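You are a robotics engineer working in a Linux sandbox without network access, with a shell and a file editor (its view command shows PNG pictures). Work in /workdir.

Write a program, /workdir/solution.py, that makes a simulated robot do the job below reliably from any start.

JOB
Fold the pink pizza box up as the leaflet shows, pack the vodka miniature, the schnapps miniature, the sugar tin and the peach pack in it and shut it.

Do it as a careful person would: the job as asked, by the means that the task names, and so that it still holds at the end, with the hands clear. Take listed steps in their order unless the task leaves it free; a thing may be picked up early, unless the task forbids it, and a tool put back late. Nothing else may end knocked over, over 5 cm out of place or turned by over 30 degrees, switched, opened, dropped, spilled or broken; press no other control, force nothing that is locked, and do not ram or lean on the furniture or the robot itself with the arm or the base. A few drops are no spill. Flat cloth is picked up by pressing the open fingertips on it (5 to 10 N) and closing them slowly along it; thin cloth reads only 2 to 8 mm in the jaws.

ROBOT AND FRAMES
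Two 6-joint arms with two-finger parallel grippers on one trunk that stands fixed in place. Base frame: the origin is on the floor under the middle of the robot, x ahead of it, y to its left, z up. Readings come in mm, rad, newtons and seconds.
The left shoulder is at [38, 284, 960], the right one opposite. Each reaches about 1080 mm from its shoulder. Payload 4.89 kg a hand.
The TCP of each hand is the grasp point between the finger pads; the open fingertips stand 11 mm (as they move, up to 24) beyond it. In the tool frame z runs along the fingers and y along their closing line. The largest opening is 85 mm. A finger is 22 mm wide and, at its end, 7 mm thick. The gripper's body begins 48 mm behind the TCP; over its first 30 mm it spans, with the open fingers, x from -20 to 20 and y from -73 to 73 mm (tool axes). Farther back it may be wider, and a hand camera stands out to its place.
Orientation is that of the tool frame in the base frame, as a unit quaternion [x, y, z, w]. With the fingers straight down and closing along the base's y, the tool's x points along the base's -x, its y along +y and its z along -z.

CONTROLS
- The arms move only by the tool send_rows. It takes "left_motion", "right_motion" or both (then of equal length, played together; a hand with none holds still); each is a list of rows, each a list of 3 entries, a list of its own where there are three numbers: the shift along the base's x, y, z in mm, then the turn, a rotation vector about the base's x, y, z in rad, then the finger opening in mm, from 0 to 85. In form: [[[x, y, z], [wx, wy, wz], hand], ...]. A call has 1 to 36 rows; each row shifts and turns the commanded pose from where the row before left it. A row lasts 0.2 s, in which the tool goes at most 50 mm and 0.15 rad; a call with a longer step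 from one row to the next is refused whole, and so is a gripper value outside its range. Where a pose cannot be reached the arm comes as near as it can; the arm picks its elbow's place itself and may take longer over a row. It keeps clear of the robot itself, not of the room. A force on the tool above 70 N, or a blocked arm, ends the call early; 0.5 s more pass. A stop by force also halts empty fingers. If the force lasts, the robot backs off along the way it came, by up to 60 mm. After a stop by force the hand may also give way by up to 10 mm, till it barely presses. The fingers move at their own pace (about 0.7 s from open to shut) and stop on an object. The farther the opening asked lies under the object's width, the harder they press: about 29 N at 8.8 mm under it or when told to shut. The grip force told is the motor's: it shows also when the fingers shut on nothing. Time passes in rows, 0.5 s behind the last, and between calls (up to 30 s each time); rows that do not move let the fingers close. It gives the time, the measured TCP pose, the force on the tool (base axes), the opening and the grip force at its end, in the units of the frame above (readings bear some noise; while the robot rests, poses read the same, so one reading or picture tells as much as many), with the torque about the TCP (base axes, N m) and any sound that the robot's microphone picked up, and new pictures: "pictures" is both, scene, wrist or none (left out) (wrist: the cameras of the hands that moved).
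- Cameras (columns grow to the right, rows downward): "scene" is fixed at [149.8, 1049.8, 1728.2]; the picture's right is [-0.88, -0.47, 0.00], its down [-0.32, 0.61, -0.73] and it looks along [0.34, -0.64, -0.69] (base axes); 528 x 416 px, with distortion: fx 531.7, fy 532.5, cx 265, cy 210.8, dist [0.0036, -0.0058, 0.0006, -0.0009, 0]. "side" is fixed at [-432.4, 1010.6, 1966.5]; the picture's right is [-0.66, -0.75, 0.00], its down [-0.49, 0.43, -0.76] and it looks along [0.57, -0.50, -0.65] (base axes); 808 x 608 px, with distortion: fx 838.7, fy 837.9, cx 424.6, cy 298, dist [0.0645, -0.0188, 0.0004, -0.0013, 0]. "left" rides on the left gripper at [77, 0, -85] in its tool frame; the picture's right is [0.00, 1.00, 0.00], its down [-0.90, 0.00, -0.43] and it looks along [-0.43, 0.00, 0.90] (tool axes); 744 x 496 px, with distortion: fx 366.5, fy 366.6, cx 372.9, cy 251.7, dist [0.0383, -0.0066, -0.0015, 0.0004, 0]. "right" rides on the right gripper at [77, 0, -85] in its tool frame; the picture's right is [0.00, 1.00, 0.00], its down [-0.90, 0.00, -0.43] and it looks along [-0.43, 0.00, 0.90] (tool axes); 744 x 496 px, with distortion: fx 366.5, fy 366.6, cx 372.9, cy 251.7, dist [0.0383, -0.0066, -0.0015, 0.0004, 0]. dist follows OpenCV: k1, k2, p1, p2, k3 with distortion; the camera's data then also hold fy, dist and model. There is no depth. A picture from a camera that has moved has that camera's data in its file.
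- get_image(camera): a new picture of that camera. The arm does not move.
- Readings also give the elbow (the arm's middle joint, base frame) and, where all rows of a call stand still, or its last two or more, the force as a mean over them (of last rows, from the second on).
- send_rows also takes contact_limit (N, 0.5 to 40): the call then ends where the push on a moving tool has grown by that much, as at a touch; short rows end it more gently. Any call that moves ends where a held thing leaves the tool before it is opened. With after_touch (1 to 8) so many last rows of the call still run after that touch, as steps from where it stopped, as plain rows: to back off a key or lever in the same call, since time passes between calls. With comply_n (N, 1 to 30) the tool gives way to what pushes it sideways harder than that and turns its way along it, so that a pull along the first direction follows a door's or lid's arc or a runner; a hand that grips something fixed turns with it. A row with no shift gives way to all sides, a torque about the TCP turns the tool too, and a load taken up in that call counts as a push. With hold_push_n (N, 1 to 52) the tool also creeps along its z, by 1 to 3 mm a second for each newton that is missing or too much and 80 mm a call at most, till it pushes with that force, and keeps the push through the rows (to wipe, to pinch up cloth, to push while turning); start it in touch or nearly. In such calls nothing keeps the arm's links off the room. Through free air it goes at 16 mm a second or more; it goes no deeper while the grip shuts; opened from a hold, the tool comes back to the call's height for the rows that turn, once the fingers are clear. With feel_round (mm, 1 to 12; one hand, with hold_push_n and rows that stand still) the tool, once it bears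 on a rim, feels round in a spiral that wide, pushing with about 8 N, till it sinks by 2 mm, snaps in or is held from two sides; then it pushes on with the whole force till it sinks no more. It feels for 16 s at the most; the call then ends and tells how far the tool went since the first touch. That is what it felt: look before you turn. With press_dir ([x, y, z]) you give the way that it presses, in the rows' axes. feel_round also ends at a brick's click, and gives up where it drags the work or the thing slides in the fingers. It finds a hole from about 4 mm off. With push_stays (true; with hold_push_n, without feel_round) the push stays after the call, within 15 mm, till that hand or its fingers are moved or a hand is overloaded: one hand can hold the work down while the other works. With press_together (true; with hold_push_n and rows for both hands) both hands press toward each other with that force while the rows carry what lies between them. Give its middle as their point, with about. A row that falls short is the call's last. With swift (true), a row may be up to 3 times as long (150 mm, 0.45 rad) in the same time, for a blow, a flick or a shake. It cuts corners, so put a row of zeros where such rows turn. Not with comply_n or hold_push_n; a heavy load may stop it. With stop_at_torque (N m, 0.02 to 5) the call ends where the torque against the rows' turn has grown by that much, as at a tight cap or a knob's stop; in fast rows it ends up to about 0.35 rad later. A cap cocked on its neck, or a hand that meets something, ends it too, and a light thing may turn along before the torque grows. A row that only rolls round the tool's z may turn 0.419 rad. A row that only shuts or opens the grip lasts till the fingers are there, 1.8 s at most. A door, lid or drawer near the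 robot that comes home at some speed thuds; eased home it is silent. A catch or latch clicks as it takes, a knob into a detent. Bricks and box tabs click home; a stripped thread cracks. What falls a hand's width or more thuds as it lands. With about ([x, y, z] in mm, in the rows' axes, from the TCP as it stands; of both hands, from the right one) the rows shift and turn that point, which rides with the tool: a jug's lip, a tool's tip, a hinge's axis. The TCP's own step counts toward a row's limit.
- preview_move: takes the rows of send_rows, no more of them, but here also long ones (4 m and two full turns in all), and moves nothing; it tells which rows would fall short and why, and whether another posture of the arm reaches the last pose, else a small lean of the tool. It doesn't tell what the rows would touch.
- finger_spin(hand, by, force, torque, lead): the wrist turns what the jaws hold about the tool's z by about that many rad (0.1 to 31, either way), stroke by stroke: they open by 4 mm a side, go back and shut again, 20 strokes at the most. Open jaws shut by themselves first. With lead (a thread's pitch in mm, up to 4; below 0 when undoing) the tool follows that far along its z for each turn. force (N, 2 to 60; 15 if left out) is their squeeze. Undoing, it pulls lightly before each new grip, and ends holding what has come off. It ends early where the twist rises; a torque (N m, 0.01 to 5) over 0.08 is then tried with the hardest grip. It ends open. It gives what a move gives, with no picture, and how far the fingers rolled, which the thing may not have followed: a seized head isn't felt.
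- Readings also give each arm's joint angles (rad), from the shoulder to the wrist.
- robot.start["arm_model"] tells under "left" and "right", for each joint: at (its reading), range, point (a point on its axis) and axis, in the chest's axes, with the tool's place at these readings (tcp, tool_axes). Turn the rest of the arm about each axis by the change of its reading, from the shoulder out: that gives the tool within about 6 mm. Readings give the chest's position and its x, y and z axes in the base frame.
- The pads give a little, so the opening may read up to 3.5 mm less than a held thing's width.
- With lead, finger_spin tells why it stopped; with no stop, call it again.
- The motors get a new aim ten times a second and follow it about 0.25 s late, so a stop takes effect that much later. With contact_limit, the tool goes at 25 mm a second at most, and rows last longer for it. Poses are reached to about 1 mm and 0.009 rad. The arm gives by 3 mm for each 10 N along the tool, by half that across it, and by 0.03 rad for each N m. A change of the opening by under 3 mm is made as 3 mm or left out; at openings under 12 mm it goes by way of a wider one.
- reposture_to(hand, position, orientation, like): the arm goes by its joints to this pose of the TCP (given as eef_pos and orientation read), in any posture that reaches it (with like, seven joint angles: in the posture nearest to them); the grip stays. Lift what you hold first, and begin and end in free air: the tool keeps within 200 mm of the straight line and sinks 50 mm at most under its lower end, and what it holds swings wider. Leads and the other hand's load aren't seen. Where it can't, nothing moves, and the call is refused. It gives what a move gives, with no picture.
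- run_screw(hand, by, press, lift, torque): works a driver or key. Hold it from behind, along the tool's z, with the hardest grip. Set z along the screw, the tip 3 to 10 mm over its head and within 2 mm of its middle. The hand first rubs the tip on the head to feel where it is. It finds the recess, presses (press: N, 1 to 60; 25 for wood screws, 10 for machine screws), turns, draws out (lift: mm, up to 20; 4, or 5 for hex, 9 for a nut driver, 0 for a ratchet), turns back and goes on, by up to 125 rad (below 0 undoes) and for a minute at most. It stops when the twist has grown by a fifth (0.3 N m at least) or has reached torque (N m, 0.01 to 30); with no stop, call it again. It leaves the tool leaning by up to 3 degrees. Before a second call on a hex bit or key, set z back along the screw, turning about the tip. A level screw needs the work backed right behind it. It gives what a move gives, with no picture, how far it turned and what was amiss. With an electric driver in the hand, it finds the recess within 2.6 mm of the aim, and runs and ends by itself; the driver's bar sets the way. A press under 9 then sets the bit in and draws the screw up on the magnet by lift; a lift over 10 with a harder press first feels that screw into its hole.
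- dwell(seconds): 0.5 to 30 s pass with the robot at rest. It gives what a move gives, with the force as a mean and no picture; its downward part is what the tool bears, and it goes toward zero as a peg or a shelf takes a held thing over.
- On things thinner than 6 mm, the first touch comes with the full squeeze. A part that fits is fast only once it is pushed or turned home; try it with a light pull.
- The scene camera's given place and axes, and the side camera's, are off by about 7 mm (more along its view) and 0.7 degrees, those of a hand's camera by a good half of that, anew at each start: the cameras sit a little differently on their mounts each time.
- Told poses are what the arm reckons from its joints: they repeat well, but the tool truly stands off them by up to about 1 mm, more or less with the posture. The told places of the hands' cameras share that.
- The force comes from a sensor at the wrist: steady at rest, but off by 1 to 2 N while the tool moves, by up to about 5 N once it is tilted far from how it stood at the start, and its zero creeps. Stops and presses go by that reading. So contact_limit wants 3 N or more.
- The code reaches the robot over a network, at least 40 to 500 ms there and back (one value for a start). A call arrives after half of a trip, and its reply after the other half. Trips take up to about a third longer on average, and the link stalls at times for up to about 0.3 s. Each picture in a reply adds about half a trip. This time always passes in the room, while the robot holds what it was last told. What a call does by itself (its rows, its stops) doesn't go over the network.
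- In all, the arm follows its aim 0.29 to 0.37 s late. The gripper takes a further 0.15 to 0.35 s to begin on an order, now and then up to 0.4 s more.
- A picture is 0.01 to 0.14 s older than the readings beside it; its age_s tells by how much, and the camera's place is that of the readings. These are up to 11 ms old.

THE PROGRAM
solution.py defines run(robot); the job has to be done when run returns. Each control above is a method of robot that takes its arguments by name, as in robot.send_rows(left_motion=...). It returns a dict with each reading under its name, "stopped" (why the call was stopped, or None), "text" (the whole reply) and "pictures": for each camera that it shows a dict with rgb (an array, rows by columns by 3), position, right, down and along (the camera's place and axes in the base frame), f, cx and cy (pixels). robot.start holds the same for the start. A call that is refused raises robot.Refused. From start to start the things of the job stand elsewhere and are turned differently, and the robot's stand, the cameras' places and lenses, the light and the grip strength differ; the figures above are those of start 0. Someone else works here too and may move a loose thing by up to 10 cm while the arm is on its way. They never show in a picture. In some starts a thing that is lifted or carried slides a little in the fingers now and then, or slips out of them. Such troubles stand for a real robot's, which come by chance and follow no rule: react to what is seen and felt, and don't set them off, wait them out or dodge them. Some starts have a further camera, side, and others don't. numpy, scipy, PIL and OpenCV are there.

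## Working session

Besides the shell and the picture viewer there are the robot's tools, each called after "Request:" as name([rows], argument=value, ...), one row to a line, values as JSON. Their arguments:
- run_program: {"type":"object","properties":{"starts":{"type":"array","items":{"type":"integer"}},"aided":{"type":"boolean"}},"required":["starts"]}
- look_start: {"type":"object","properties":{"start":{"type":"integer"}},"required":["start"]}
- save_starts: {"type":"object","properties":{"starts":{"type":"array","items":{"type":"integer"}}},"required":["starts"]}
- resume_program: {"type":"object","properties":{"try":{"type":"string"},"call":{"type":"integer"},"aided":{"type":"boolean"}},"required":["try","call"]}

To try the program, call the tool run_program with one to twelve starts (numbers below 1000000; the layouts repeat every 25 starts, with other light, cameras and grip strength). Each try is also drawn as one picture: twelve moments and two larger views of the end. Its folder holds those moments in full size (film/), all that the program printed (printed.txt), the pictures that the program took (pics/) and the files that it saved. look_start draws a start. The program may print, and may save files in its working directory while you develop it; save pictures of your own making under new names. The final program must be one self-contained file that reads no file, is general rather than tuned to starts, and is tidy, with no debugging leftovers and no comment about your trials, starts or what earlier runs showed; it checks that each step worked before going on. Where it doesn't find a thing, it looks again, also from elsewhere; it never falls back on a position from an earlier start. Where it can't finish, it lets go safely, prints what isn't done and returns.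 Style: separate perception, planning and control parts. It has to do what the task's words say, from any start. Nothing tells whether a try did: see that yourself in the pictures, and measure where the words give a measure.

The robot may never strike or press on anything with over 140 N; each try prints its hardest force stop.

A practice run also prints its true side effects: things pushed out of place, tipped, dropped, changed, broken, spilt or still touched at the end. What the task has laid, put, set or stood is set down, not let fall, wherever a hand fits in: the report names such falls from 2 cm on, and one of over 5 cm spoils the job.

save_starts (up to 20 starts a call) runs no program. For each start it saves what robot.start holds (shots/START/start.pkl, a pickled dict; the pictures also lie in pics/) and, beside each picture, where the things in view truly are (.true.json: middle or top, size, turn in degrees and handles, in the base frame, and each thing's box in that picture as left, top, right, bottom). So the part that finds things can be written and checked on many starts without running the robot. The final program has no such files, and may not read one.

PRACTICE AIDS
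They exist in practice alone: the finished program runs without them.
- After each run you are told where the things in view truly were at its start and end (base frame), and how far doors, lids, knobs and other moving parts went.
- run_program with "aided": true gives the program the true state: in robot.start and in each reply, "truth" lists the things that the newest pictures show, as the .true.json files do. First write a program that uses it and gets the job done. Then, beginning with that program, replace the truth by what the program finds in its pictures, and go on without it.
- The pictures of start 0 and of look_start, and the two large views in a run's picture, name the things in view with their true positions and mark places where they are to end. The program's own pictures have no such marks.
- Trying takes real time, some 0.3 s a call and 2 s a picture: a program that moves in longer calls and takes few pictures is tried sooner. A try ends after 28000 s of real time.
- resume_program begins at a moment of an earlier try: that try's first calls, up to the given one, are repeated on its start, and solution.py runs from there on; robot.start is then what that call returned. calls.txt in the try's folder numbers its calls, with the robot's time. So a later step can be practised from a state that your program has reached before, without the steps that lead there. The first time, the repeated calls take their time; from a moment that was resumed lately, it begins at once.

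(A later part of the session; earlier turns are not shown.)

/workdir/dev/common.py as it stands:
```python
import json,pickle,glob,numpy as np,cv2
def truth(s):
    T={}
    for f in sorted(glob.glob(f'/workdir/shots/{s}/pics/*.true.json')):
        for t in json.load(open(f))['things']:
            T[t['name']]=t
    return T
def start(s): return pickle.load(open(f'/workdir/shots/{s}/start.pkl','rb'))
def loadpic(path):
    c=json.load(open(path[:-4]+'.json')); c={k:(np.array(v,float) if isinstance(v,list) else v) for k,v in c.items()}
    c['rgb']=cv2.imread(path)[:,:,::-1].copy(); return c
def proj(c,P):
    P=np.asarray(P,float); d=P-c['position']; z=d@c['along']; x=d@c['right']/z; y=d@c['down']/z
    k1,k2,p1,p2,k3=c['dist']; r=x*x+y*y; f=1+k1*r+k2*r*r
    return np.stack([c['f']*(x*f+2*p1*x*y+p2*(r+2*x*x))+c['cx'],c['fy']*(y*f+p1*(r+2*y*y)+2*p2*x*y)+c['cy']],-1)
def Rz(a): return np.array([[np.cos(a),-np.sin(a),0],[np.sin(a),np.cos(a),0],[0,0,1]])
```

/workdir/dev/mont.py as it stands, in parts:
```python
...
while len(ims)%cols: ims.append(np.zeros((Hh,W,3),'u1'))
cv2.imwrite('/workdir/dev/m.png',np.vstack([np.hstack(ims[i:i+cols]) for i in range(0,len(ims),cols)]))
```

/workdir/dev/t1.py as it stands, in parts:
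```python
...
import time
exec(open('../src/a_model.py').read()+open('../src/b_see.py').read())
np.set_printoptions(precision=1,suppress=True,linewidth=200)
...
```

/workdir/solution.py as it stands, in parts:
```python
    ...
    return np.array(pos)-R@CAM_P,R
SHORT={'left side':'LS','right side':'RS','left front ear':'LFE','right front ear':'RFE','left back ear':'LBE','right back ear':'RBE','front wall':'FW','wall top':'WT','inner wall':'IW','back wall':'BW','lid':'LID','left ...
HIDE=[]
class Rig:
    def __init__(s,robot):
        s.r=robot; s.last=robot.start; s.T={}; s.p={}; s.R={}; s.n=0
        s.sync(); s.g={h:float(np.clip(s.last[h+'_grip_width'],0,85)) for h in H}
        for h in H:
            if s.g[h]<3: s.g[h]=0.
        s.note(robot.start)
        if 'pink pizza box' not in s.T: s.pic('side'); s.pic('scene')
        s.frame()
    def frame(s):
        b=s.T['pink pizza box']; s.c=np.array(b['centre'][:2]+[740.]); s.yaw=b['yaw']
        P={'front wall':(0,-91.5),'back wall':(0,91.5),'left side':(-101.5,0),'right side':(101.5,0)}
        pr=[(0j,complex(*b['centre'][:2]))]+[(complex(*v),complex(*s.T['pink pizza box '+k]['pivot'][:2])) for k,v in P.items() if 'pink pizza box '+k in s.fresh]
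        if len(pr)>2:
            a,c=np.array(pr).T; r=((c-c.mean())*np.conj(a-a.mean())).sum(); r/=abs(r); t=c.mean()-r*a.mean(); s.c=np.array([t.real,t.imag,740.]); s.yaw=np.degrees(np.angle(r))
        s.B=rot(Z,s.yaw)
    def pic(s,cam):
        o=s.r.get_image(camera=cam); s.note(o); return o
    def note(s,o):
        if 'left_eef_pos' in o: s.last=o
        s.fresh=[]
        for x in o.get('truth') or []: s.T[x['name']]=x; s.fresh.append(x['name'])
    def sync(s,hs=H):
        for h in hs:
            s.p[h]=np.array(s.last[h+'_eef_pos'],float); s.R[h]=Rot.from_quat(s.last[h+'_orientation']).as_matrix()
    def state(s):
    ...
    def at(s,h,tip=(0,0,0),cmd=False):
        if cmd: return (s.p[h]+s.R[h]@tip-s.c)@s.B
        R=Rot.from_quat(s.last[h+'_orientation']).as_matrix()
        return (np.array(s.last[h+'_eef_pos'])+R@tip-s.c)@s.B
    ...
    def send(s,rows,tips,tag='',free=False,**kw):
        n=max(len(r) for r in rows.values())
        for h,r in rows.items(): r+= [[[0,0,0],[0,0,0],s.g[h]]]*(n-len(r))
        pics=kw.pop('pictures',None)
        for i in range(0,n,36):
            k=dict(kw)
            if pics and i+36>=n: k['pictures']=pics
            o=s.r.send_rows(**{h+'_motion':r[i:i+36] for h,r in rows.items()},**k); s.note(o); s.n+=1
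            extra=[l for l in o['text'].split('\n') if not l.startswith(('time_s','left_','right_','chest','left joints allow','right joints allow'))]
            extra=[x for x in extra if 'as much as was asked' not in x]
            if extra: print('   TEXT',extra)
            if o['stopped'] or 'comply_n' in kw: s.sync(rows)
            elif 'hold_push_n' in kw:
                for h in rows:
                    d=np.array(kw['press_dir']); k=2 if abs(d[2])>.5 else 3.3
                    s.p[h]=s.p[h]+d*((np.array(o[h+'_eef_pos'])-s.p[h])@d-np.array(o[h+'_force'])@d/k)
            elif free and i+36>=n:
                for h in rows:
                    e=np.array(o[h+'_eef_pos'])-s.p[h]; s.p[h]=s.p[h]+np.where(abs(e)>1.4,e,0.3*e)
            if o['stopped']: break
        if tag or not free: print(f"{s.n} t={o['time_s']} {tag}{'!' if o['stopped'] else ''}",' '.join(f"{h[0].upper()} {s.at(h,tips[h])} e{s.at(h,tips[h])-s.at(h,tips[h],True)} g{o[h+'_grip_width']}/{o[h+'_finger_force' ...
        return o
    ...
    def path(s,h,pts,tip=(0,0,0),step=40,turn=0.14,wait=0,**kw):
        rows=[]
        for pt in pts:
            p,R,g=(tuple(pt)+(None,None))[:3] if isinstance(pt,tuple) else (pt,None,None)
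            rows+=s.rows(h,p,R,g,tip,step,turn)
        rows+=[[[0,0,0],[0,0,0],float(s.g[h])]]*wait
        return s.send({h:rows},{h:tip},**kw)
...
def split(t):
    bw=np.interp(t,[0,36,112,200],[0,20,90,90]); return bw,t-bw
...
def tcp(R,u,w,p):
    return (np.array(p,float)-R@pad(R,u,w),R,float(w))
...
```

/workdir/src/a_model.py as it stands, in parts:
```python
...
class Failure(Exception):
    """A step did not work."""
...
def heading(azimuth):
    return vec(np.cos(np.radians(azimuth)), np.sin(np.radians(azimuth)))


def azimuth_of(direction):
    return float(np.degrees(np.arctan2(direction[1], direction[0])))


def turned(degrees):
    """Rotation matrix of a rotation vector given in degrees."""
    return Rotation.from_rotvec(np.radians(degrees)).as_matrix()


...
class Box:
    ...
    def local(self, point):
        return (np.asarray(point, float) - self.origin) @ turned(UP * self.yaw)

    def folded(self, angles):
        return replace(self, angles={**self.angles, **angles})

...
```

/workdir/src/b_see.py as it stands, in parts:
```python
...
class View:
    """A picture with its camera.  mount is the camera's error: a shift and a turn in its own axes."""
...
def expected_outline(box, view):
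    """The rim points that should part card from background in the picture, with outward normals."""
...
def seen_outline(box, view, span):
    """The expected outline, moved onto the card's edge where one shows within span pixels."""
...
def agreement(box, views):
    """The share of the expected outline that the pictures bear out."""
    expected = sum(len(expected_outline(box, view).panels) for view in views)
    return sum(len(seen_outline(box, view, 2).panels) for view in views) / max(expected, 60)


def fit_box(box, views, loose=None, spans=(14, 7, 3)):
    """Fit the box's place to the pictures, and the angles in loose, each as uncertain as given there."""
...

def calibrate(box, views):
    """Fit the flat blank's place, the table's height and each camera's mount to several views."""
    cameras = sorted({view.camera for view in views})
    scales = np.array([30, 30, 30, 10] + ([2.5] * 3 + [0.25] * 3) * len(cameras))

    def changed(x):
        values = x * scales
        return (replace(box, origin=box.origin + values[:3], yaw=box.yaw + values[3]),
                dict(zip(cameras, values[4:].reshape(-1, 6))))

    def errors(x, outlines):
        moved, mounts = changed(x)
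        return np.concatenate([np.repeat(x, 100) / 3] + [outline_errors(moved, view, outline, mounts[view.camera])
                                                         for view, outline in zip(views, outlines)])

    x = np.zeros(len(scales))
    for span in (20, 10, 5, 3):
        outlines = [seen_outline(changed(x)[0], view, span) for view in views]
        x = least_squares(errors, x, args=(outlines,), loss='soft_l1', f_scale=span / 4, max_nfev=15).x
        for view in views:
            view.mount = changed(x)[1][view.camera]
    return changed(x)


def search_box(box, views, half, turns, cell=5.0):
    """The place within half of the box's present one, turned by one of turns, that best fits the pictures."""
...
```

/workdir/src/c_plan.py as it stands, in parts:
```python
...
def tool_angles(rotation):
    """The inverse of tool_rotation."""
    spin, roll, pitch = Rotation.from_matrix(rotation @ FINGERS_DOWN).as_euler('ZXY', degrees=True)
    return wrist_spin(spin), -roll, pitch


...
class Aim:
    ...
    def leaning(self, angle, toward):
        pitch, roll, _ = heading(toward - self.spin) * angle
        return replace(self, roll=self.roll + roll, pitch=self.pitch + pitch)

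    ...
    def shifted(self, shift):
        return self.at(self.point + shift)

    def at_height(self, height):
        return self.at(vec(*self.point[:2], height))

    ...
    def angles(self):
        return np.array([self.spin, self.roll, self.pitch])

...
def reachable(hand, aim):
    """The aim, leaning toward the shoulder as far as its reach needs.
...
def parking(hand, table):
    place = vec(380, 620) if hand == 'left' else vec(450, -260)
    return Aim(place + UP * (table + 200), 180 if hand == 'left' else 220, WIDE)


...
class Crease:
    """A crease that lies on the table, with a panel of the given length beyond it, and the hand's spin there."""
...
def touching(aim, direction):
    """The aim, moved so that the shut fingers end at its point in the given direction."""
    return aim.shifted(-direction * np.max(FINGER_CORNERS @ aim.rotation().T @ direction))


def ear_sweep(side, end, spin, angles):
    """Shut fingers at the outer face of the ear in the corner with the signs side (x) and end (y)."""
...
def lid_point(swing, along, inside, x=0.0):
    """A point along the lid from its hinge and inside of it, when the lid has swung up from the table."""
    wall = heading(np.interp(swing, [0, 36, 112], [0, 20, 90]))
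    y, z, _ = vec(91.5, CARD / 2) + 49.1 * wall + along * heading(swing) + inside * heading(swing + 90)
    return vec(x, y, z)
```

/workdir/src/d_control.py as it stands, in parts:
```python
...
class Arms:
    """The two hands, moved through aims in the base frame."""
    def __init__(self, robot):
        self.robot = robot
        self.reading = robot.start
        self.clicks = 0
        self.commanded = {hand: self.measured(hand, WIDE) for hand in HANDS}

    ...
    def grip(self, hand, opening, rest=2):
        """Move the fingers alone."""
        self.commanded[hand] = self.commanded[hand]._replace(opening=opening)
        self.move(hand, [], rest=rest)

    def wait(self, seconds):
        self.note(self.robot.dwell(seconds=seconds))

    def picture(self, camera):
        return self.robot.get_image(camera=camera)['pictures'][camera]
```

```bash
cd /workdir && python3 - <<'E'
p='src/b_see.py'; s=open(p).read()
s=s.replace('''def calibrate(box, views):
    """Fit the flat blank's place, the table's height and each camera's mount to several views."""''','''def calibrate(box, views, height_doubt):
    """Fit the flat blank's place, the table's height and each camera's mount to several views."""''').replace("np.array([30, 30, 30, 10]","np.array([30, 30, height_doubt, 10]")
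open(p,'w').write(s)
E
cat > src/e_job.py <<'E'


class Bench:
    """The robot at the table: it keeps track of the box and moves in the box frame."""

    def __init__(self, robot):
        self.arms = Arms(robot)
        self.box = Box(vec(700, 100, USUAL_TABLE), 0)
        self.mounts = {}

    def placed(self, hand, aims):
        return [reachable(hand, aim.placed(self.box)) for aim in aims]

    def move(self, hand, aims, **options):
        return self.arms.move(hand, self.placed(hand, aims), **options)

    def travel(self, hand, aims, **options):
        self.arms.travel(hand, self.placed(hand, aims), **options)

    def press(self, hand, aims, direction, force, **options):
        self.arms.press(hand, self.placed(hand, aims), turned(UP * self.box.yaw) @ direction, force, **options)

    def force(self, hand):
        return self.arms.force(hand) @ turned(UP * self.box.yaw)

    def touch_down(self, hand, aim, margin):
        """Lower the hand onto what should lie at the aim.  Tells how much higher that is."""
        self.travel(hand, [aim.shifted(UP * margin)])
        if not self.move(hand, [aim.shifted(-UP * margin)], step=2, contact_limit=3):
            raise Failure('the fingers found no surface under them')
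        target, = self.placed(hand, [aim])
        return self.arms.present(hand, target.finger).point[2] - target.point[2]

    def view(self, camera):
        return View(camera, self.arms.picture(camera), self.mounts.get(camera, np.zeros(6)))

    def view_from(self, hand, aim):
        self.travel(hand, [aim])
        return self.view(hand)

    def rise(self, hand, height=CLEAR):
        present = self.arms.present(hand)
        self.arms.travel(hand, [reachable(hand, present.at_height(max(present.point[2], self.box.origin[2] + height)))])

    def park(self, hand):
        self.rise(hand)
        self.arms.travel(hand, [parking(hand, self.box.origin[2])])

    def survey(self):
        """Find the flat blank, feel the table's height, and learn how the cameras sit on their mounts."""
        for _ in range(3):
            views = [self.view(camera) for camera in ('scene', *HANDS)]
            self.box, _ = calibrate(search_box(self.box, views, 400, range(-180, 180, 3)), views, 30)
            self.box.yaw = (self.box.yaw + 180) % 360 - 180
            views = []
            for hand, other in (HANDS[::-1], HANDS):
                self.park(other)
                views += [self.view_from(hand, aim) for aim in SURVEY[hand]]
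            floor = Aim(UP * CARD, 180)
            self.travel('left', [floor.at_height(CLEAR)])
            self.box.origin[2] += self.touch_down('left', floor, 25)
            self.park('left')
            views.append(self.view('scene'))
            self.box, self.mounts = calibrate(self.box, views, 0.3)
            if min(agreement(self.box, [view]) for view in views) > 0.3:
                return
        raise Failure('the blank was not found')

    def look(self, hand, loose=None):
        """Bring the box's place up to date from where the hand is."""
        view = self.view(hand)
        self.box = fit_box(self.box, [view], loose)
        return view

    def hold(self, hand, aim, force):
        """Press the box onto the table with shut fingers, without dragging it, and leave the hand there."""
        self.travel(hand, [aim.at_height(CLEAR)])
        self.look(hand)
        self.travel(hand, [aim.at_height(CLEAR), touching(aim, -UP).shifted(UP * 2)])
        free = self.arms.force(hand)
        self.arms.press(hand, [], -UP, force, rest=7, push_stays=True)
        drag = (self.arms.force(hand) - free) * vec(1, 1)
        self.arms.press(hand, [self.arms.present(hand).shifted(drag / 3.5)], -UP, force, rest=3, push_stays=True)


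# ======================================================================================
# The job
# ======================================================================================

def holder(bench, hand, point, away, lean):
    """Shut fingers on the card that lean about away, so as to leave room for the other hand."""
    shoulder = azimuth_of(bench.box.local(SHOULDERS[hand]) - point)
    toward = away + np.clip((shoulder - away + 180) % 360 - 180, -25, 25)
    return Aim(point + UP * CARD, np.clip(toward, 135, 270)).leaning(lean, toward)


def catch_edge(bench, hand, crease, first):
    """Drag a panel's free edge up from the table by friction: once to bend it, again to get under it."""
    beside = crease.aim(0, -5)
    bench.travel(hand, [beside.at_height(CLEAR)])
    bench.look(hand)
    bench.travel(hand, [beside.at_height(CLEAR)])
    crease = replace(crease, point=crease.point + UP * (bench.touch_down(hand, beside, 5) - 0.5))
    inward = -heading(crease.outward)
    low = crease.aim(0, 1).shifted(-UP)
    bench.move(hand, [crease.aim(0, -4).shifted(-2 * UP), low.shifted(-UP)], step=2)
    bench.press(hand, [low] * 5 + crease.arc(8, (first / 8, first), 1), inward, 18)
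    bench.move(hand, [crease.aim(first / 2, -7), crease.aim(0, -6).shifted(-UP), low], step=6)
    bench.press(hand, [crease.aim(0, 1)] * 3 + crease.arc(6, (5, 30), 1), inward, 18)
    return crease


def fold_panel(bench, hand, panel, crease, top, seconds):
    for _ in range(4):
        felt = catch_edge(bench, hand, crease, 34)
        bench.move(hand, felt.arc(3, (35, 45), 4), step=8, rest=2)
        if bench.force(hand) @ heading(crease.outward) > 2:
            break
        bench.rise(hand)
    else:
        raise Failure(f'the {panel} did not come up')
    crease = felt
    bench.move(hand, crease.arc(8, (50, 85), (4, 11), (78, 24)), step=15, rest=2)
    bench.move(hand, crease.arc(6, (95, top), 11, 24), step=8, rest=2)
    if seconds:
        bench.arms.wait(seconds)
    bench.travel(hand, crease.arc(5, (120, 65), 11, 24) + [crease.aim(65, 11, 24).at_height(CLEAR)], step=20)
    bench.box = bench.box.folded({panel: 90 if seconds else 70})
    if 'side' in panel:
        bench.box = bench.box.folded({panel.replace('side', f'{end} ear'): -28 for end in ('front', 'back')})
    bench.travel(hand, [Aim(crease.point - 70 * heading(crease.outward) + UP * 130, crease.spin, 24)])
    bench.look(hand, {panel: 10})


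def fold_side(bench, hand, side):
    sign, outward = (1, 0) if side == 'right' else (-1, 180)
    bench.hold(side, holder(bench, side, vec(-sign * 60, 0), outward + 180, 22), 40)
    fold_panel(bench, hand, f'{side} side', Crease(vec(sign * 101.5, 0), outward, 49, outward + 90), 160, 7.5)


def fold_ear(bench, hand, side, end, spin):
    signs = (1 if side == 'right' else -1, 1 if end == 'back' else -1)
    sweep = ear_sweep(*signs, spin, np.linspace(-45, 145, 16))
    back = ear_sweep(*signs, spin, np.linspace(125, 60, 4))
    bench.travel(hand, [sweep[0].at_height(CLEAR)])
    bench.look(hand)
    bench.travel(hand, sweep[:1])
    bench.move(hand, sweep, step=12, rest=1)
    bench.arms.wait(7)
    bench.travel(hand, back + [back[-1].at_height(CLEAR)], step=30)
    bench.box = bench.box.folded({f'{side} {end} ear': 83})
    if end == 'front':
        outward = vec(signs[0], 0)
        upright = touching(Aim(vec(signs[0] * 101, -70, 40), spin, pitch=5), -outward)
        beside = upright.shifted(19 * outward)
        bench.travel(hand, [beside.at_height(70), beside])
        bench.travel(hand, [upright, beside], step=6)
        bench.travel(hand, [beside.at_height(CLEAR)])
    bench.travel(hand, [Aim(vec(signs[0] * 60, signs[1] * 90, 130), spin)])
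    bench.look(hand, {f'{side} side': 5})


def fold_sides_and_front_ears(bench):
    fold_side(bench, 'right', 'left')
    bench.travel('right', [Aim(vec(-150, 0, 130), 200)])
    bench.rise('left')
    fold_side(bench, 'left', 'right')
    fold_ear(bench, 'left', 'right', 'front', 90)
    bench.rise('right')
    bench.travel('right', [Aim(vec(-160, -130, 130), 180)])


def fold_front(bench):
    bench.hold('left', Aim(vec(0, 45, CARD), 90, pitch=25), 35)
    fold_ear(bench, 'right', 'left', 'front', 180)
    hand = 'right'
    wall = Crease(vec(0, -91.5), 270, 103.5, 180)
    for _ in range(4):
        catch_edge(bench, hand, Crease(vec(0, -141), 270, 54, 180), 50)
        bench.move(hand, wall.arc(3, (22, 32), 14), step=8, rest=3)
        if bench.force(hand)[1] < -2:
            break
        bench.rise(hand)
    else:
        raise Failure('the front wall did not come up')
    bench.move(hand, wall.arc(5, (38, 62), (15, 23)), step=12)
    bench.move(hand, wall.arc(8, (64, 83), (22, 21), (80, 20)), step=12, rest=3)
    top = Crease(vec(0, -85.5, 47.5), 270, 54, 180)
    bench.move(hand, [wall.aim(93, 18, 20)] + top.arc(10, (95, 175), 16, 20), step=8, rest=10)
    bench.travel(hand, top.arc(4, (150, 95), 16, 20) + wall.arc(5, (90, 55), 20, 20), step=20)
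    bench.rise(hand, 130)
    bench.box = bench.box.folded({'front wall': 49, 'wall top': 58, 'inner wall': 8})
    bench.look(hand)


def lock_front(bench):
    hand = 'right'

    def inner(y, z, opening):
        return Aim(vec(0, y, z), 180, opening, 90)

    def rolling(angle, radius):
        cos, sin, _ = heading(angle)
        y = -85 + radius * cos + 1.5 * sin
        return inner(y, 49 - radius * sin + 1.5 * cos, y + 93)

    bench.travel(hand, [inner(-152, 130, 48), inner(-152, 74, 48)])
    bench.move(hand, [inner(y, z, 48) for y, z in ((-130, 76), (-92, 78), (-72, 73), (-56, 65), (-48, 52))], step=6)
    bench.move(hand, [rolling(angle, 37) for angle in (10, 20, 30, 38, 46)]
               + [inner(-62, 18, 31), inner(-66, 14, 27), inner(-70, 13, 23), inner(-74, 13, 19), inner(-77, 14, 15)], step=2, rest=2)
    clicks = bench.arms.clicks
    for _ in range(4):
        bench.move(hand, [Aim(vec(0, -84.5, 14), 180)], rest=4)
        bench.move(hand, [Aim(vec(0, -86, 15.5), 180)], rest=4)
        bench.move(hand, [Aim(vec(0, -87.5, 15.5), 180)], rest=6)
        bench.move(hand, [Aim(vec(0, -87.5, 10), 180)], rest=2)
        bench.arms.grip(hand, 30)
        if bench.arms.clicks > clicks:
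            break
    else:
        raise Failure('the tabs did not click')
    bench.rise(hand)
    bench.box = bench.box.folded({'front wall': 89.5, 'wall top': 81, 'inner wall': 98.5, 'left front ear': 90, 'right front ear': 90, 'left side': 90, 'right side': 90})
    bench.look(hand)


def fold_back_ears(bench):
    bench.rise('left')
    bench.travel('left', [Aim(vec(110, 140, 130), 90)])
    bench.hold('right', holder(bench, 'right', vec(0, -45), 270, 22), 30)
    fold_ear(bench, 'left', 'right', 'back', 90)
    fold_ear(bench, 'left', 'left', 'back', 135)
    bench.travel('left', [Aim(vec(120, 240, 130), 90)])
    bench.rise('right')


def fold_wings(bench):
    bench.hold('right', holder(bench, 'right', vec(-55, 225), 180, 28), 40)
    fold_panel(bench, 'left', 'right wing', Crease(vec(97, 225), 0, 41, 90), 165, 7.5)
    bench.rise('right')
    bench.travel('right', [Aim(vec(-170, 200, 130), 200)])
    bench.hold('left', holder(bench, 'left', vec(50, 225), 0, 25), 40)
    fold_panel(bench, 'right', 'left wing', Crease(vec(-97, 225), 180, 41, 90), 165, 7.5)
    bench.travel('right', [Aim(vec(-80, 120, 130), 180)])
    bench.rise('left')


def fold_flap(bench):
    bench.travel('left', [Aim(vec(0, 370, 130), 180)])
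    bench.hold('right', holder(bench, 'right', vec(0, 175), 270, 22), 40)
    fold_panel(bench, 'left', 'flap', Crease(vec(0, 313.6), 90, 40.4, 180), 135, 0)
    bench.travel('left', [Aim(vec(0, 322, 130), 180)])
    bench.rise('right')


def raise_lid(bench):
    hand = 'left'
    bench.hold('right', Aim(vec(0, -20, CARD), 270, pitch=30), 25)

    def carrying(swing, opening=0):
        return Aim(lid_point(swing, 177 + 0.03 * swing, 16.5), 180, opening).leaning(10 - 0.75 * swing, 90)

    def pushing(swing):
        point = lid_point(swing, np.interp(swing, [20, 70], [168, 145]), np.interp(swing, [20, 60], [-25, -1.5]))
        return Aim(point, 180, WIDE, 90).leaning(np.interp(swing, [40, 100, 150], [30, 10, 0]), 90)

    astride = carrying(0, 56).shifted(vec(0, 2, 4))
    bench.travel(hand, [astride.at_height(CLEAR)])
    bench.look(hand)
    bench.travel(hand, [astride.shifted(vec(0, 3, 80)), astride])
    bench.arms.grip(hand, 0)
    bench.move(hand, [carrying(swing) for swing in (*np.linspace(5, 66, 12), *np.linspace(55, 27, 5))])
    bench.arms.grip(hand, 50)
    bench.travel(hand, [carrying(25, 50).shifted(vec(0, -15, 55)), Aim(vec(0, 340, 160), 180, WIDE, 90).leaning(20, 90),
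                        pushing(0).at(vec(0, 330, 100)), pushing(0).at(vec(0, 300, 50))])
    bench.move(hand, [pushing(swing) for swing in (*range(25, 121, 5), *range(110, 39, -10))])
    bench.box = bench.box.folded({'back wall': 38, 'lid': 10, 'left back ear': 86, 'right back ear': 86})
    bench.rise('right')
    bench.look('right')


def shut_lid(bench):
    hand = 'left'
    bench.hold('right', Aim(vec(-90, -96, 51), 270).leaning(26, 240), 15)

    def closing(swing, opening=WIDE):
        point = lid_point(swing, np.interp(swing, [50, 100, 140], [150, 140, 122]), -1.5, 30)
        return Aim(point, 180, opening, 90).leaning(np.interp(swing, [40, 100, 150], [30, 10, -12]), 90)

    bench.move(hand, [closing(swing) for swing in range(40, 121, 5)], step=20)
    bench.move(hand, [closing(swing) for swing in range(125, 161, 5)], step=8)
    bench.move(hand, [closing(161, opening) for opening in np.linspace(82, 50, 9)], rest=2)
    bench.move(hand, [closing(swing, 50) for swing in (164, 167, 170)], step=4)
    bench.move(hand, [closing(170, opening) for opening in np.linspace(54, 85, 6)], rest=2)
    bench.move(hand, [closing(swing) for swing in (174, 178, 180.5)], step=4, rest=5)
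    bench.travel(hand, [closing(170)], step=8)
    bench.box = bench.box.folded({'back wall': 88, 'lid': 92, 'flap': 88, 'left wing': 92, 'right wing': 92})
    bench.park('right')
    bench.travel(hand, [Aim(vec(0, 0, 160), 180, WIDE)])
    bench.look(hand)
    bench.park(hand)


STEPS = [Bench.survey, fold_sides_and_front_ears, fold_front, lock_front, fold_back_ears, fold_wings, fold_flap, raise_lid, shut_lid]


def run(robot):
    bench = Bench(robot)
    for step in STEPS:
        step(bench)
E
cat > dev/wrap.py <<'E'


# ---- development wrapper: logs calls, truth and views --------------------------------
import sys as _sys, pickle as _pickle, traceback as _tb, copy as _copy, time as _time
np.set_printoptions(precision=1, suppress=True, linewidth=220)
_SHORT={'left side':'LS','right side':'RS','left front ear':'LFE','right front ear':'RFE','left back ear':'LBE','right back ear':'RBE','front wall':'FW','wall top':'WT','inner wall':'IW','back wall':'BW','lid':'LID','left lid wing':'LW','right lid wing':'RW','lid flap':'FL'}
class _Proxy:
    def __init__(s, robot):
        s.r=robot; s.start=robot.start; s.Refused=robot.Refused; s.n=globals().get('_N0',0); s.T={}; s.shown={}; s.log=open('log.txt','w'); s.views=[]; s.bench=None; s.states={}
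        s.truth(robot.start)
    def truth(s,o):
        s.fresh=[]
        for x in o.get('truth') or []: s.T[x['name']]=x; s.fresh.append(x['name'])
    def true_box(s):
        b=s.T.get('pink pizza box')
        if not b: return None
        c=np.array(b['centre'][:2]+[740.]); yaw=b['yaw']
        P={'front wall':(0,-91.5),'back wall':(0,91.5),'left side':(-101.5,0),'right side':(101.5,0)}
        pr=[(0j,complex(*b['centre'][:2]))]+[(complex(*v),complex(*s.T['pink pizza box '+k]['pivot'][:2])) for k,v in P.items() if 'pink pizza box '+k in s.fresh]
        if len(pr)>2:
            a,cc=np.array(pr).T; r=((cc-cc.mean())*np.conj(a-a.mean())).sum(); r/=abs(r); t=cc.mean()-r*a.mean(); c=np.array([t.real,t.imag,740.]); yaw=np.degrees(np.angle(r))
        return Box(c,yaw,{k.replace('lid ','') :s.T['pink pizza box '+k]['now'] for k in _SHORT if 'pink pizza box '+k in s.T})
    def state(s):
        out=[]
        for k,v in _SHORT.items():
            x=s.T.get('pink pizza box '+k)
            if x and abs(x['now']-s.shown.get(k,0))>0.7: s.shown[k]=x['now']; out.append(f"{v}={x['now']:.0f}")
        b=s.true_box()
        if b: out.insert(0,f"err{s.bench.box.local(b.origin)}{b.yaw-s.bench.box.yaw:+.1f}"+(f" tilt{s.T['pink pizza box']['tilt']}" if s.T['pink pizza box']['tilt'] else ''))
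        return ' '.join(out)
    def note(s,*a): print('   #',*a,file=s.log,flush=True)
    def __getattr__(s,name):
        def call(**kw):
            f=_sys._getframe(1); names=[]
            while f:
                if isinstance(f.f_locals.get('self'),Bench): s.bench=f.f_locals['self']
                if f.f_code.co_name in ('run','_run'): break
                if f.f_code.co_name not in ('move','travel','<listcomp>','picture','view','call'): names.append(f"{f.f_code.co_name}:{f.f_lineno-f.f_code.co_firstlineno}")
                f=f.f_back
            b=s.bench.box
            s.states[s.n]=dict(origin=b.origin.tolist(),yaw=float(b.yaw),angles={k:float(v) for k,v in b.angles.items()},mounts={k:v.tolist() for k,v in s.bench.mounts.items()},commanded={h:(p.tcp.tolist(),p.angles.tolist(),float(p.opening)) for h,p in s.bench.arms.commanded.items()},step=names[-1] if names else '')
            o=getattr(s.r,name)(**kw); s.n+=1; s.truth(o); line=f"{s.n} {o.get('time_s',0):.0f}s {'<'.join(names[:2])} "
            if name=='get_image':
                p=o['pictures'][kw['camera']]; t=s.true_box()
                s.views.append(dict(n=s.n,camera=kw['camera'],tag=names,true=t and (t.origin,t.yaw,t.angles),T=_copy.deepcopy(s.T),fresh=s.fresh,**s.states[s.n-1])); line+='PIC '+kw['camera']
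            else:
                for h in HANDS:
                    if h+'_motion' in kw or name=='dwell':
                        R=Rotation.from_quat(o[h+'_orientation']).as_matrix(); w=o[h+'_grip_width']
                        tip=np.array(o[h+'_eef_pos'])+R@Aim(UP,0,w).tip(); a=tool_angles(R)
                        line+=f"{h[0].upper()}{b.local(tip)} p{a[2]:.0f} g{w:.1f} F{np.array(o[h+'_force'])@turned(UP*b.yaw)}"
                extra=[l[:110] for l in o['text'].split('\n') if not l.startswith(('time_s','left_','right_','chest','left joints allow','right joints allow','stops so far')) and 'as much as' not in l]
                if extra: line+=f' {extra}'
            print(re.sub(r'\[ +','[',re.sub(' +',' ',line+' '+s.state())),file=s.log,flush=True)
            return o
        return call
_run=run
def run(robot):
    global _P
    _P=_Proxy(robot); t0=_time.process_time()
    try:
        if '_RESUME' in globals():
            bench=Bench(_P); r=_RESUME; bench.box=Box(np.array(r['origin']),r['yaw'],r['angles']); bench.mounts={k:np.array(v) for k,v in r['mounts'].items()}
            bench.arms.commanded={h:Pose(np.array(p[0]),np.array(p[1]),p[2]) for h,p in r['commanded'].items()}; _P.bench=bench
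            _main(bench)
        elif '_main' in globals():
            _P.bench=Bench(_P); _main(_P.bench)
        else: _run(_P)
    except Exception as e:
        _tb.print_exc(file=_P.log); print('EXC',repr(e)[:300])
    _P.log.flush()
    _pickle.dump(dict(views=_P.views,states=_P.states),open('log.pkl','wb'))
    print('calls',_P.n,'cpu %.0f'%(_time.process_time()-t0))
E
cat > dev/build.py <<'E'
import sys,glob,pickle
# build.py [final] | [main.py [run call]]
src=''.join(open(f).read() for f in sorted(glob.glob('/workdir/src/*.py')))
a=sys.argv[1:]
if a!=['final']:
    src+=open('/workdir/dev/wrap.py').read()
    if a: src+=open(a[0]).read()
    if len(a)>1:
        run=sorted(glob.glob('/workdir/runs/'+a[1]+'*'))[-1]; st=pickle.load(open(run+'/log.pkl','rb'))['states'][int(a[2])]
        src+=f'\n_N0={a[2]}\n_RESUME={st!r}\n'; print(run,st['step'])
open('/workdir/solution.py','w').write(src)
compile(src,'solution.py','exec')
E
cat > dev/m_survey.py <<'E'
def _main(bench):
    bench.survey()
    t=_P.true_box(); print('err',bench.box.local(t.origin),t.yaw-bench.box.yaw,bench.mounts)
    for aim in (Aim(vec(-220,-300,250),180,WIDE),Aim(vec(40,-330,250),180,WIDE)):
        bench.view_from('right',aim)
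    for name in ('vodka miniature','schnapps miniature','sugar tin','peach pack'):
        if name in _P.T:
            p=bench.box.local(_P.T[name]['centre'])
            bench.view_from('right',Aim(vec(p[0],p[1],130),180,WIDE))
E
python3 dev/build.py dev/m_survey.py
```

```text
(no output)
```

Request:
run_program(starts=[12,20,13], aided=true)

```text
start 12: the program ran to its end; ended at 81 s after 44 calls; force stops 0; side effects: none; picture: runs/033_start12/film.png
truly, at the start (base frame, mm): pink pizza box middle [634.0, 282.0, 741.0], turned 14.0 degrees; vodka miniature middle [716.0, -164.0, 750.0], turned -75.0 degrees; pink pizza box inside top [633.0, 284.0, 743.0], turned 14.0 degrees; schnapps miniature middle [796.0, 44.0, 750.0], turned -30.0 degrees; sugar tin middle [883.0, 133.0, 750.0], turned 177.0 degrees; peach pack middle [936.0, -112.0, 750.0], turned -157.0 degrees; pink pizza box back wall middle [605.0, 395.0, 741.0], turned to -0.0 degrees (shut 90.0, open 0.0); pink pizza box left side middle [512.0, 251.0, 741.0], turned to 0.0 degrees (shut 90.0, open 0.0); pink pizza box left back ear middle [483.0, 363.0, 741.0], turned to 0.0 degrees (shut 90.0, open 0.0); pink pizza box front wall middle [663.0, 169.0, 741.0], turned to -0.0 degrees (shut 90.0, open 0.0); pink pizza box right side middle [756.0, 313.0, 741.0], turned to 0.0 degrees (shut 90.0, open 0.0); pink pizza box inner wall middle [676.0, 116.0, 741.0], turned to 0.0 degrees (shut 90.0, open 0.0); pink pizza box right back ear middle [727.0, 425.0, 741.0], turned to 0.0 degrees (shut 90.0, open 0.0); pink pizza box left front ear middle [541.0, 137.0, 741.0], turned to -0.0 degrees (shut 90.0, open 0.0); pink pizza box lid middle [577.0, 502.0, 741.0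], turned to 0.0 degrees (shut 90.0, open 0.0); pink pizza box wall top middle [670.0, 142.0, 741.0], turned to -0.0 degrees (shut 90.0, open 0.0)
truly, at the end (base frame, mm): pink pizza box middle [634.0, 282.0, 742.0], turned 14.0 degrees; vodka miniature middle [716.0, -164.0, 750.0], turned -75.0 degrees; pink pizza box inside top [633.0, 284.0, 743.0], turned 14.0 degrees; schnapps miniature middle [796.0, 44.0, 750.0], turned -30.0 degrees; sugar tin middle [883.0, 133.0, 750.0], turned 177.0 degrees; peach pack middle [936.0, -112.0, 750.0], turned -157.0 degrees; pink pizza box left lid wing middle [464.0, 476.0, 741.0], turned to 0.0 degrees (shut 90.0, open 0.0); pink pizza box lid flap middle [551.0, 605.0, 741.0], turned to 0.0 degrees (shut 90.0, open 0.0); pink pizza box lid middle [577.0, 502.0, 741.0], turned to -0.0 degrees (shut 90.0, open 0.0); pink pizza box right front ear middle [785.0, 199.0, 741.0], turned to -0.0 degrees (shut 90.0, open 0.0); pink pizza box inner wall middle [676.0, 116.0, 741.0], turned to 0.0 degrees (shut 90.0, open 0.0); pink pizza box left back ear middle [483.0, 363.0, 742.0], turned to 0.0 degrees (shut 90.0, open 0.0); pink pizza box wall top middle [670.0, 142.0, 741.0], turned to 0.0 degrees (shut 90.0, open 0.0); pink pizza box back wall middle [605.0, 395.0, 741.0], turned to -0.0 degrees (shut 90.0, open 0.0); pink pizza box right lid wing middle [689.0, 534.0, 741.0], turned to 0.0 degrees (shut 90.0, open 0.0); pink pizza box front wall middle [663.0, 169.0, 741.0], turned to -0.0 degrees (shut 90.0, open 0.0)
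truly, parts that move: pink pizza box back wall turns from 90 (shut) to 0 (open) degrees: -0 at the start, -0 to -0 on the way, -0 at the end; pink pizza box left side turns from 90 (shut) to 0 (open) degrees: 0 at the start, 0 to 0 on the way, -0 at the end; pink pizza box left back ear turns from 90 (shut) to 0 (open) degrees: 0 at the start, 0 to 0 on the way, 0 at the end; pink pizza box front wall turns from 90 (shut) to 0 (open) degrees: -0 at the start, -0 to -0 on the way, -0 at the end; pink pizza box right side turns from 90 (shut) to 0 (open) degrees: 0 at the start, 0 to 0 on the way, -0 at the end; pink pizza box inner wall turns from 90 (shut) to 0 (open) degrees: 0 at the start, 0 to 0 on the way, 0 at the end; pink pizza box right back ear turns from 90 (shut) to 0 (open) degrees: 0 at the start, 0 to 0 on the way, 0 at the end; pink pizza box left front ear turns from 90 (shut) to 0 (open) degrees: -0 at the start, -0 to -0 on the way, -0 at the end
err [ 1.  -0.5  0.2] 0.15949808736674242 {'left': array([ 1. ,  0.5, -1.5,  0.3,  0.2,  0. ]), 'right': array([-4.2, -0.5,  0.2,  0.1,  0.1,  0.5]), 'scene': array([-1.8, -0. ,  3. , -0.1, -0.7, -0.1])}
EXC Failure('the right arm fell short: stopped in row 8 (right hand): the arm was blocked (forearm on something outside); the commanded pose is now the measured one')
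calls 44 cpu 3

start 20: the program ran to its end; ended at 69 s after 35 calls; force stops 0; side effects: none; picture: runs/033_start20/film.png
truly, at the start (base frame, mm): pink pizza box middle [789.0, 142.0, 741.0], turned 45.0 degrees; vodka miniature middle [866.0, -138.0, 750.0], turned -68.0 degrees; pink pizza box inside top [788.0, 143.0, 743.0], turned 45.0 degrees; schnapps miniature middle [857.0, -274.0, 750.0], turned -2.0 degrees; sugar tin middle [1012.0, -24.0, 750.0], turned 147.0 degrees; peach pack middle [1012.0, -170.0, 750.0], turned -57.0 degrees; pink pizza box lid middle [629.0, 303.0, 741.0], turned to 0.0 degrees (shut 90.0, open 0.0); pink pizza box back wall middle [707.0, 224.0, 741.0], turned to -0.0 degrees (shut 90.0, open 0.0); pink pizza box left lid wing middle [544.0, 224.0, 741.0], turned to 0.0 degrees (shut 90.0, open 0.0); pink pizza box left back ear middle [618.0, 135.0, 741.0], turned to 0.0 degrees (shut 90.0, open 0.0); pink pizza box lid flap middle [554.0, 379.0, 741.0], turned to 0.0 degrees (shut 90.0, open 0.0); pink pizza box right lid wing middle [709.0, 387.0, 741.0], turned to 0.0 degrees (shut 90.0, open 0.0); pink pizza box right back ear middle [797.0, 313.0, 741.0], turned to 0.0 degrees (shut 90.0, open 0.0); pink pizza box left side middle [699.0, 53.0, 741.0], turned to 0.0 degrees (shut 90.0, open 0.0); pink pizza box right side middle [878.0, 230.0, 741.0], turned to 0.0 degrees (shut 90.0, open 0.0); pink pizza box left front ear middle [782.0, -30.0, 741.0], turned to -0.0 degrees (shut 90.0, open 0.0)
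truly, at the end (base frame, mm): pink pizza box middle [789.0, 142.0, 742.0], turned 45.0 degrees; vodka miniature middle [866.0, -138.0, 750.0], turned -68.0 degrees; pink pizza box inside top [788.0, 143.0, 743.0], turned 45.0 degrees; schnapps miniature middle [857.0, -274.0, 750.0], turned -2.0 degrees; sugar tin middle [1012.0, -24.0, 750.0], turned 147.0 degrees; peach pack middle [1012.0, -170.0, 750.0], turned -57.0 degrees; pink pizza box left front ear middle [782.0, -30.0, 741.0], turned to -0.0 degrees (shut 90.0, open 0.0); pink pizza box inner wall middle [909.0, 20.0, 741.0], turned to 0.0 degrees (shut 90.0, open 0.0); pink pizza box lid flap middle [554.0, 379.0, 741.0], turned to 0.0 degrees (shut 90.0, open 0.0); pink pizza box wall top middle [890.0, 39.0, 741.0], turned to 0.0 degrees (shut 90.0, open 0.0); pink pizza box front wall middle [871.0, 59.0, 741.0], turned to -0.0 degrees (shut 90.0, open 0.0); pink pizza box left side middle [699.0, 53.0, 741.0], turned to -0.0 degrees (shut 90.0, open 0.0)
truly, parts that move: pink pizza box lid turns from 90 (shut) to 0 (open) degrees: 0 at the start, 0 to 0 on the way, 0 at the end; pink pizza box back wall turns from 90 (shut) to 0 (open) degrees: -0 at the start, -0 to -0 on the way, -0 at the end; pink pizza box left lid wing turns from 90 (shut) to 0 (open) degrees: 0 at the start, 0 to 0 on the way, 0 at the end; pink pizza box left back ear turns from 90 (shut) to 0 (open) degrees: 0 at the start, 0 to 0 on the way, 0 at the end; pink pizza box lid flap turns from 90 (shut) to 0 (open) degrees: 0 at the start, 0 to 0 on the way, 0 at the end; pink pizza box right lid wing turns from 90 (shut) to 0 (open) degrees: 0 at the start, 0 to 0 on the way, 0 at the end; pink pizza box right back ear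 turns from 90 (shut) to 0 (open) degrees: 0 at the start, 0 to 0 on the way, 0 at the end; pink pizza box left side turns from 90 (shut) to 0 (open) degrees: 0 at the start, 0 to 0 on the way, -0 at the end
err [ 0.6 -1.3  0.2] 0.2550977623825901 {'left': array([1.4, 0.2, 4. , 0. , 0.1, 0.4]), 'right': array([-4.3, -1.1,  2.6, -0.3, -0. , -0.1]), 'scene': array([ 1.1, -0.9, 16.7, -0.3,  0.1, -0.2])}
EXC Failure('the right hand does not reach [1048.  -64.  990.]')
calls 35 cpu 2

start 13: the program ran to its end; ended at 195 s after 99 calls; force stops 0; side effects: none; picture: runs/033_start13/film.png
truly, at the start (base frame, mm): pink pizza box middle [748.0, 147.0, 741.0], turned 43.0 degrees; vodka miniature middle [1039.0, -268.0, 750.0], turned 112.0 degrees; pink pizza box inside top [747.0, 148.0, 743.0], turned 43.0 degrees; schnapps miniature middle [951.0, -112.0, 750.0], turned -174.0 degrees; sugar tin middle [846.0, -145.0, 750.0], turned -15.0 degrees; peach pack middle [1083.0, -161.0, 750.0], turned -177.0 degrees; pink pizza box back wall middle [668.0, 232.0, 741.0], turned to -0.0 degrees (shut 90.0, open 0.0); pink pizza box right back ear middle [760.0, 318.0, 741.0], turned to 0.0 degrees (shut 90.0, open 0.0); pink pizza box lid middle [592.0, 312.0, 741.0], turned to 0.0 degrees (shut 90.0, open 0.0); pink pizza box right lid wing middle [675.0, 394.0, 741.0], turned to 0.0 degrees (shut 90.0, open 0.0); pink pizza box right side middle [840.0, 234.0, 741.0], turned to 0.0 degrees (shut 90.0, open 0.0); pink pizza box left back ear middle [577.0, 145.0, 741.0], turned to 0.0 degrees (shut 90.0, open 0.0); pink pizza box left lid wing middle [506.0, 235.0, 741.0], turned to 0.0 degrees (shut 90.0, open 0.0); pink pizza box left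 side middle [656.0, 61.0, 741.0], turned to 0.0 degrees (shut 90.0, open 0.0); pink pizza box lid flap middle [519.0, 390.0, 741.0], turned to 0.0 degrees (shut 90.0, open 0.0); leaflet middle [1000.0, 307.0, 873.0], turned -59.0 degrees
truly, at the end (base frame, mm): pink pizza box middle [748.0, 147.0, 742.0], turned 43.0 degrees; vodka miniature middle [1039.0, -268.0, 750.0], turned 112.0 degrees; pink pizza box inside top [747.0, 148.0, 743.0], turned 43.0 degrees; schnapps miniature middle [951.0, -112.0, 750.0], turned -174.0 degrees; sugar tin middle [846.0, -145.0, 750.0], turned -15.0 degrees; peach pack middle [1083.0, -161.0, 750.0], turned -177.0 degrees; pink pizza box lid flap middle [519.0, 390.0, 741.0], turned to 0.0 degrees (shut 90.0, open 0.0); pink pizza box right lid wing middle [675.0, 394.0, 742.0], turned to 0.0 degrees (shut 90.0, open 0.0); pink pizza box lid middle [592.0, 312.0, 741.0], turned to -0.0 degrees (shut 90.0, open 0.0); pink pizza box left front ear middle [737.0, -25.0, 742.0], turned to 0.0 degrees (shut 90.0, open 0.0); pink pizza box left side middle [656.0, 61.0, 742.0], turned to 0.0 degrees (shut 90.0, open 0.0)
truly, parts that move: pink pizza box back wall turns from 90 (shut) to 0 (open) degrees: -0 at the start, -0 to -0 on the way, 0 at the end; pink pizza box right back ear turns from 90 (shut) to 0 (open) degrees: 0 at the start, 0 to 0 on the way, 0 at the end; pink pizza box lid turns from 90 (shut) to 0 (open) degrees: 0 at the start, 0 to 0 on the way, -0 at the end; pink pizza box right lid wing turns from 90 (shut) to 0 (open) degrees: 0 at the start, 0 to 0 on the way, 0 at the end; pink pizza box right side turns from 90 (shut) to 0 (open) degrees: 0 at the start, 0 to 0 on the way, 0 at the end; pink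 pizza box left back ear turns from 90 (shut) to 0 (open) degrees: 0 at the start, 0 to 0 on the way, 0 at the end; pink pizza box left lid wing turns from 90 (shut) to 0 (open) degrees: 0 at the start, 0 to 0 on the way, 0 at the end; pink pizza box left side turns from 90 (shut) to 0 (open) degrees: 0 at the start, 0 to 0 on the way, 0 at the end
EXC Failure('the blank was not found')
calls 99 cpu 7
```

```bash
cd /workdir && grep -v '^ ' runs/033_start12/log.txt | tail -12 | cut -c1-200; ls -l --time-style=full-iso runs/033_start*/log.pkl runs/033_start*/solution.py | cut -c30-; cat > dev/dv.py <<'E'
import sys,glob,pickle,json
sys.path.insert(0,'/workdir/dev')
from common import *
for f in sorted(glob.glob('/workdir/src/*.py')): exec(compile(open(f).read(),f,'exec'))
np.set_printoptions(precision=1,suppress=True,linewidth=200)
def rundir(r): return sorted(glob.glob('/workdir/runs/'+r+'*'))[-1]
def logged(r):
    d=rundir(r); L=pickle.load(open(d+'/log.pkl','rb'))['views']
    for v in L: v['file']=f"{d}/pics/{v['n']:03d}_{v['camera']}.png"
    return L
def mkview(v,mount=None):
    return View(v['camera'],loadpic(v['file']),np.array(v['mounts'].get(v['camera'],np.zeros(6))) if mount is None else mount)
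def draw(view,box,span=3):
    im=np.clip(view.rgb[:,:,::-1],0,255).astype('u1').copy()
    for p in expected_outline(box,view).pixels: cv2.circle(im,tuple(int(round(x)) for x in p),1,(0,255,255),-1)
    for p in seen_outline(box,view,span).pixels: cv2.circle(im,tuple(int(round(x)) for x in p),1,(255,0,0),-1)
    return im
def sheet(ims,cols,W,labels=None):
    Hh=W*2//3; out=[]
    for i,im in enumerate(ims):
        k=min(W/im.shape[1],Hh/im.shape[0]); im=cv2.resize(im,None,fx=k,fy=k,interpolation=cv2.INTER_AREA)[:Hh,:W]
        c=np.zeros((Hh,W,3),'u1'); c[:im.shape[0],:im.shape[1]]=im
        if labels: cv2.putText(c,str(labels[i]),(4,14),0,0.45,(0,255,0))
        out.append(c)
    while len(out)%cols: out.append(np.zeros((Hh,W,3),'u1'))
    cv2.imwrite('/workdir/dev/m.png',np.vstack([np.hstack(out[i:i+cols]) for i in range(0,len(out),cols)]))
E
cd dev; python3 - <<'E'
from dv import *
L=logged('033_start13')[3:14]; vs=[mkview(v) for v in L]
b,m=calibrate(Box(np.array(L[-1]['origin']),L[-1]['yaw']),vs,.3)
print(b.local(L[-1]['true'][0]),b.yaw-L[-1]['true'][1])
sheet([draw(v,b) for v in vs]+[cv2.imread(sorted(glob.glob(rundir('033_start12')+'/film/*.png'))[-1])],4,400,[round(agreement(b,[v]),2) for v in vs]+['12'])
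E
ls ../runs/033_start12/film
```

```text
35 0s view_from:2<_main:4 PIC right err[0.9 -0.8 0.2]+0.1
36 70s view_from:1<_main:4 R[39.7 -331.7 249.8] p0 g85.1 F[0.5 -0.3 -0.4] err[0.9 -0.8 0.2]+0.1
37 0s view_from:2<_main:4 PIC right err[0.9 -0.8 0.2]+0.1
38 73s view_from:1<_main:8 R[-29.9 -452.6 130.5] p-0 g85.1 F[0.2 -0.5 -0.1] err[0.9 -0.8 0.2]+0.1
39 0s view_from:2<_main:8 PIC right err[0.9 -0.8 0.2]+0.1
40 76s view_from:1<_main:8 R[98.8 -271.4 129.6] p0 g85.1 F[-0.2 -0.6 -0.3] err[0.8 -1. 0.2]+0.2
41 0s view_from:2<_main:8 PIC right err[0.8 -1. 0.2]+0.2
42 78s view_from:1<_main:8 R[205.3 -206.3 130.6] p21 g85.1 F[-0.4 -0.3 -0.1] err[0.8 -1. 0.2]+0.2
43 0s view_from:2<_main:8 PIC right err[0.8 -1. 0.2]+0.2
44 81s view_from:1<_main:8 R[197.2 -423.3 129.8] p10 g85.1 F[-0.2 -0.4 -0.2] ['the right forearm leant on something, up to 41 N', 'stopped in row 8 (right hand): the arm was blocked (forearm on someth
Traceback (most recent call last):
<run_path>.Failure: the right arm fell short: stopped in row 8 (right hand): the arm was blocked (forearm on something outside); the commanded pose is now the measured one
72 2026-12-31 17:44:58.088939935 +0000 runs/033_start12/log.pkl
48 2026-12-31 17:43:52.622461307 +0000 runs/033_start12/solution.py
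91 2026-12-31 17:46:22.287013565 +0000 runs/033_start13/log.pkl
48 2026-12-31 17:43:52.395373530 +0000 runs/033_start13/solution.py
02 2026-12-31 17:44:49.729841643 +0000 runs/033_start20/log.pkl
48 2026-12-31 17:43:51.983731835 +0000 runs/033_start20/solution.py
00_0s.png
01_0s.png
02_13s.png
03_21s.png
04_31s.png
05_46s.png
06_53s.png
07_64s.png
08_64s.png
09_70s.png
10_81s.png
11_81s.pngTraceback (most recent call last):
  File "<stdin>", line 2, in <module>
  File "/workdir/dev/dv.py", line 12, in mkview
    return View(v['camera'],loadpic(v['file']),np.array(v['mounts'].get(v['camera'],np.zeros(6))) if mount is None else mount)
                            ~~~~~~~^^^^^^^^^^^
  File "/workdir/dev/common.py", line 10, in loadpic
    c=json.load(open(path[:-4]+'.json')); c={k:(np.array(v,float) if isinstance(v,list) else v) for k,v in c.items()}
                ~~~~^^^^^^^^^^^^^^^^^^^
FileNotFoundError: [Errno 2] No such file or directory: '/workdir/runs/033_start13/pics/007_right.json'
```

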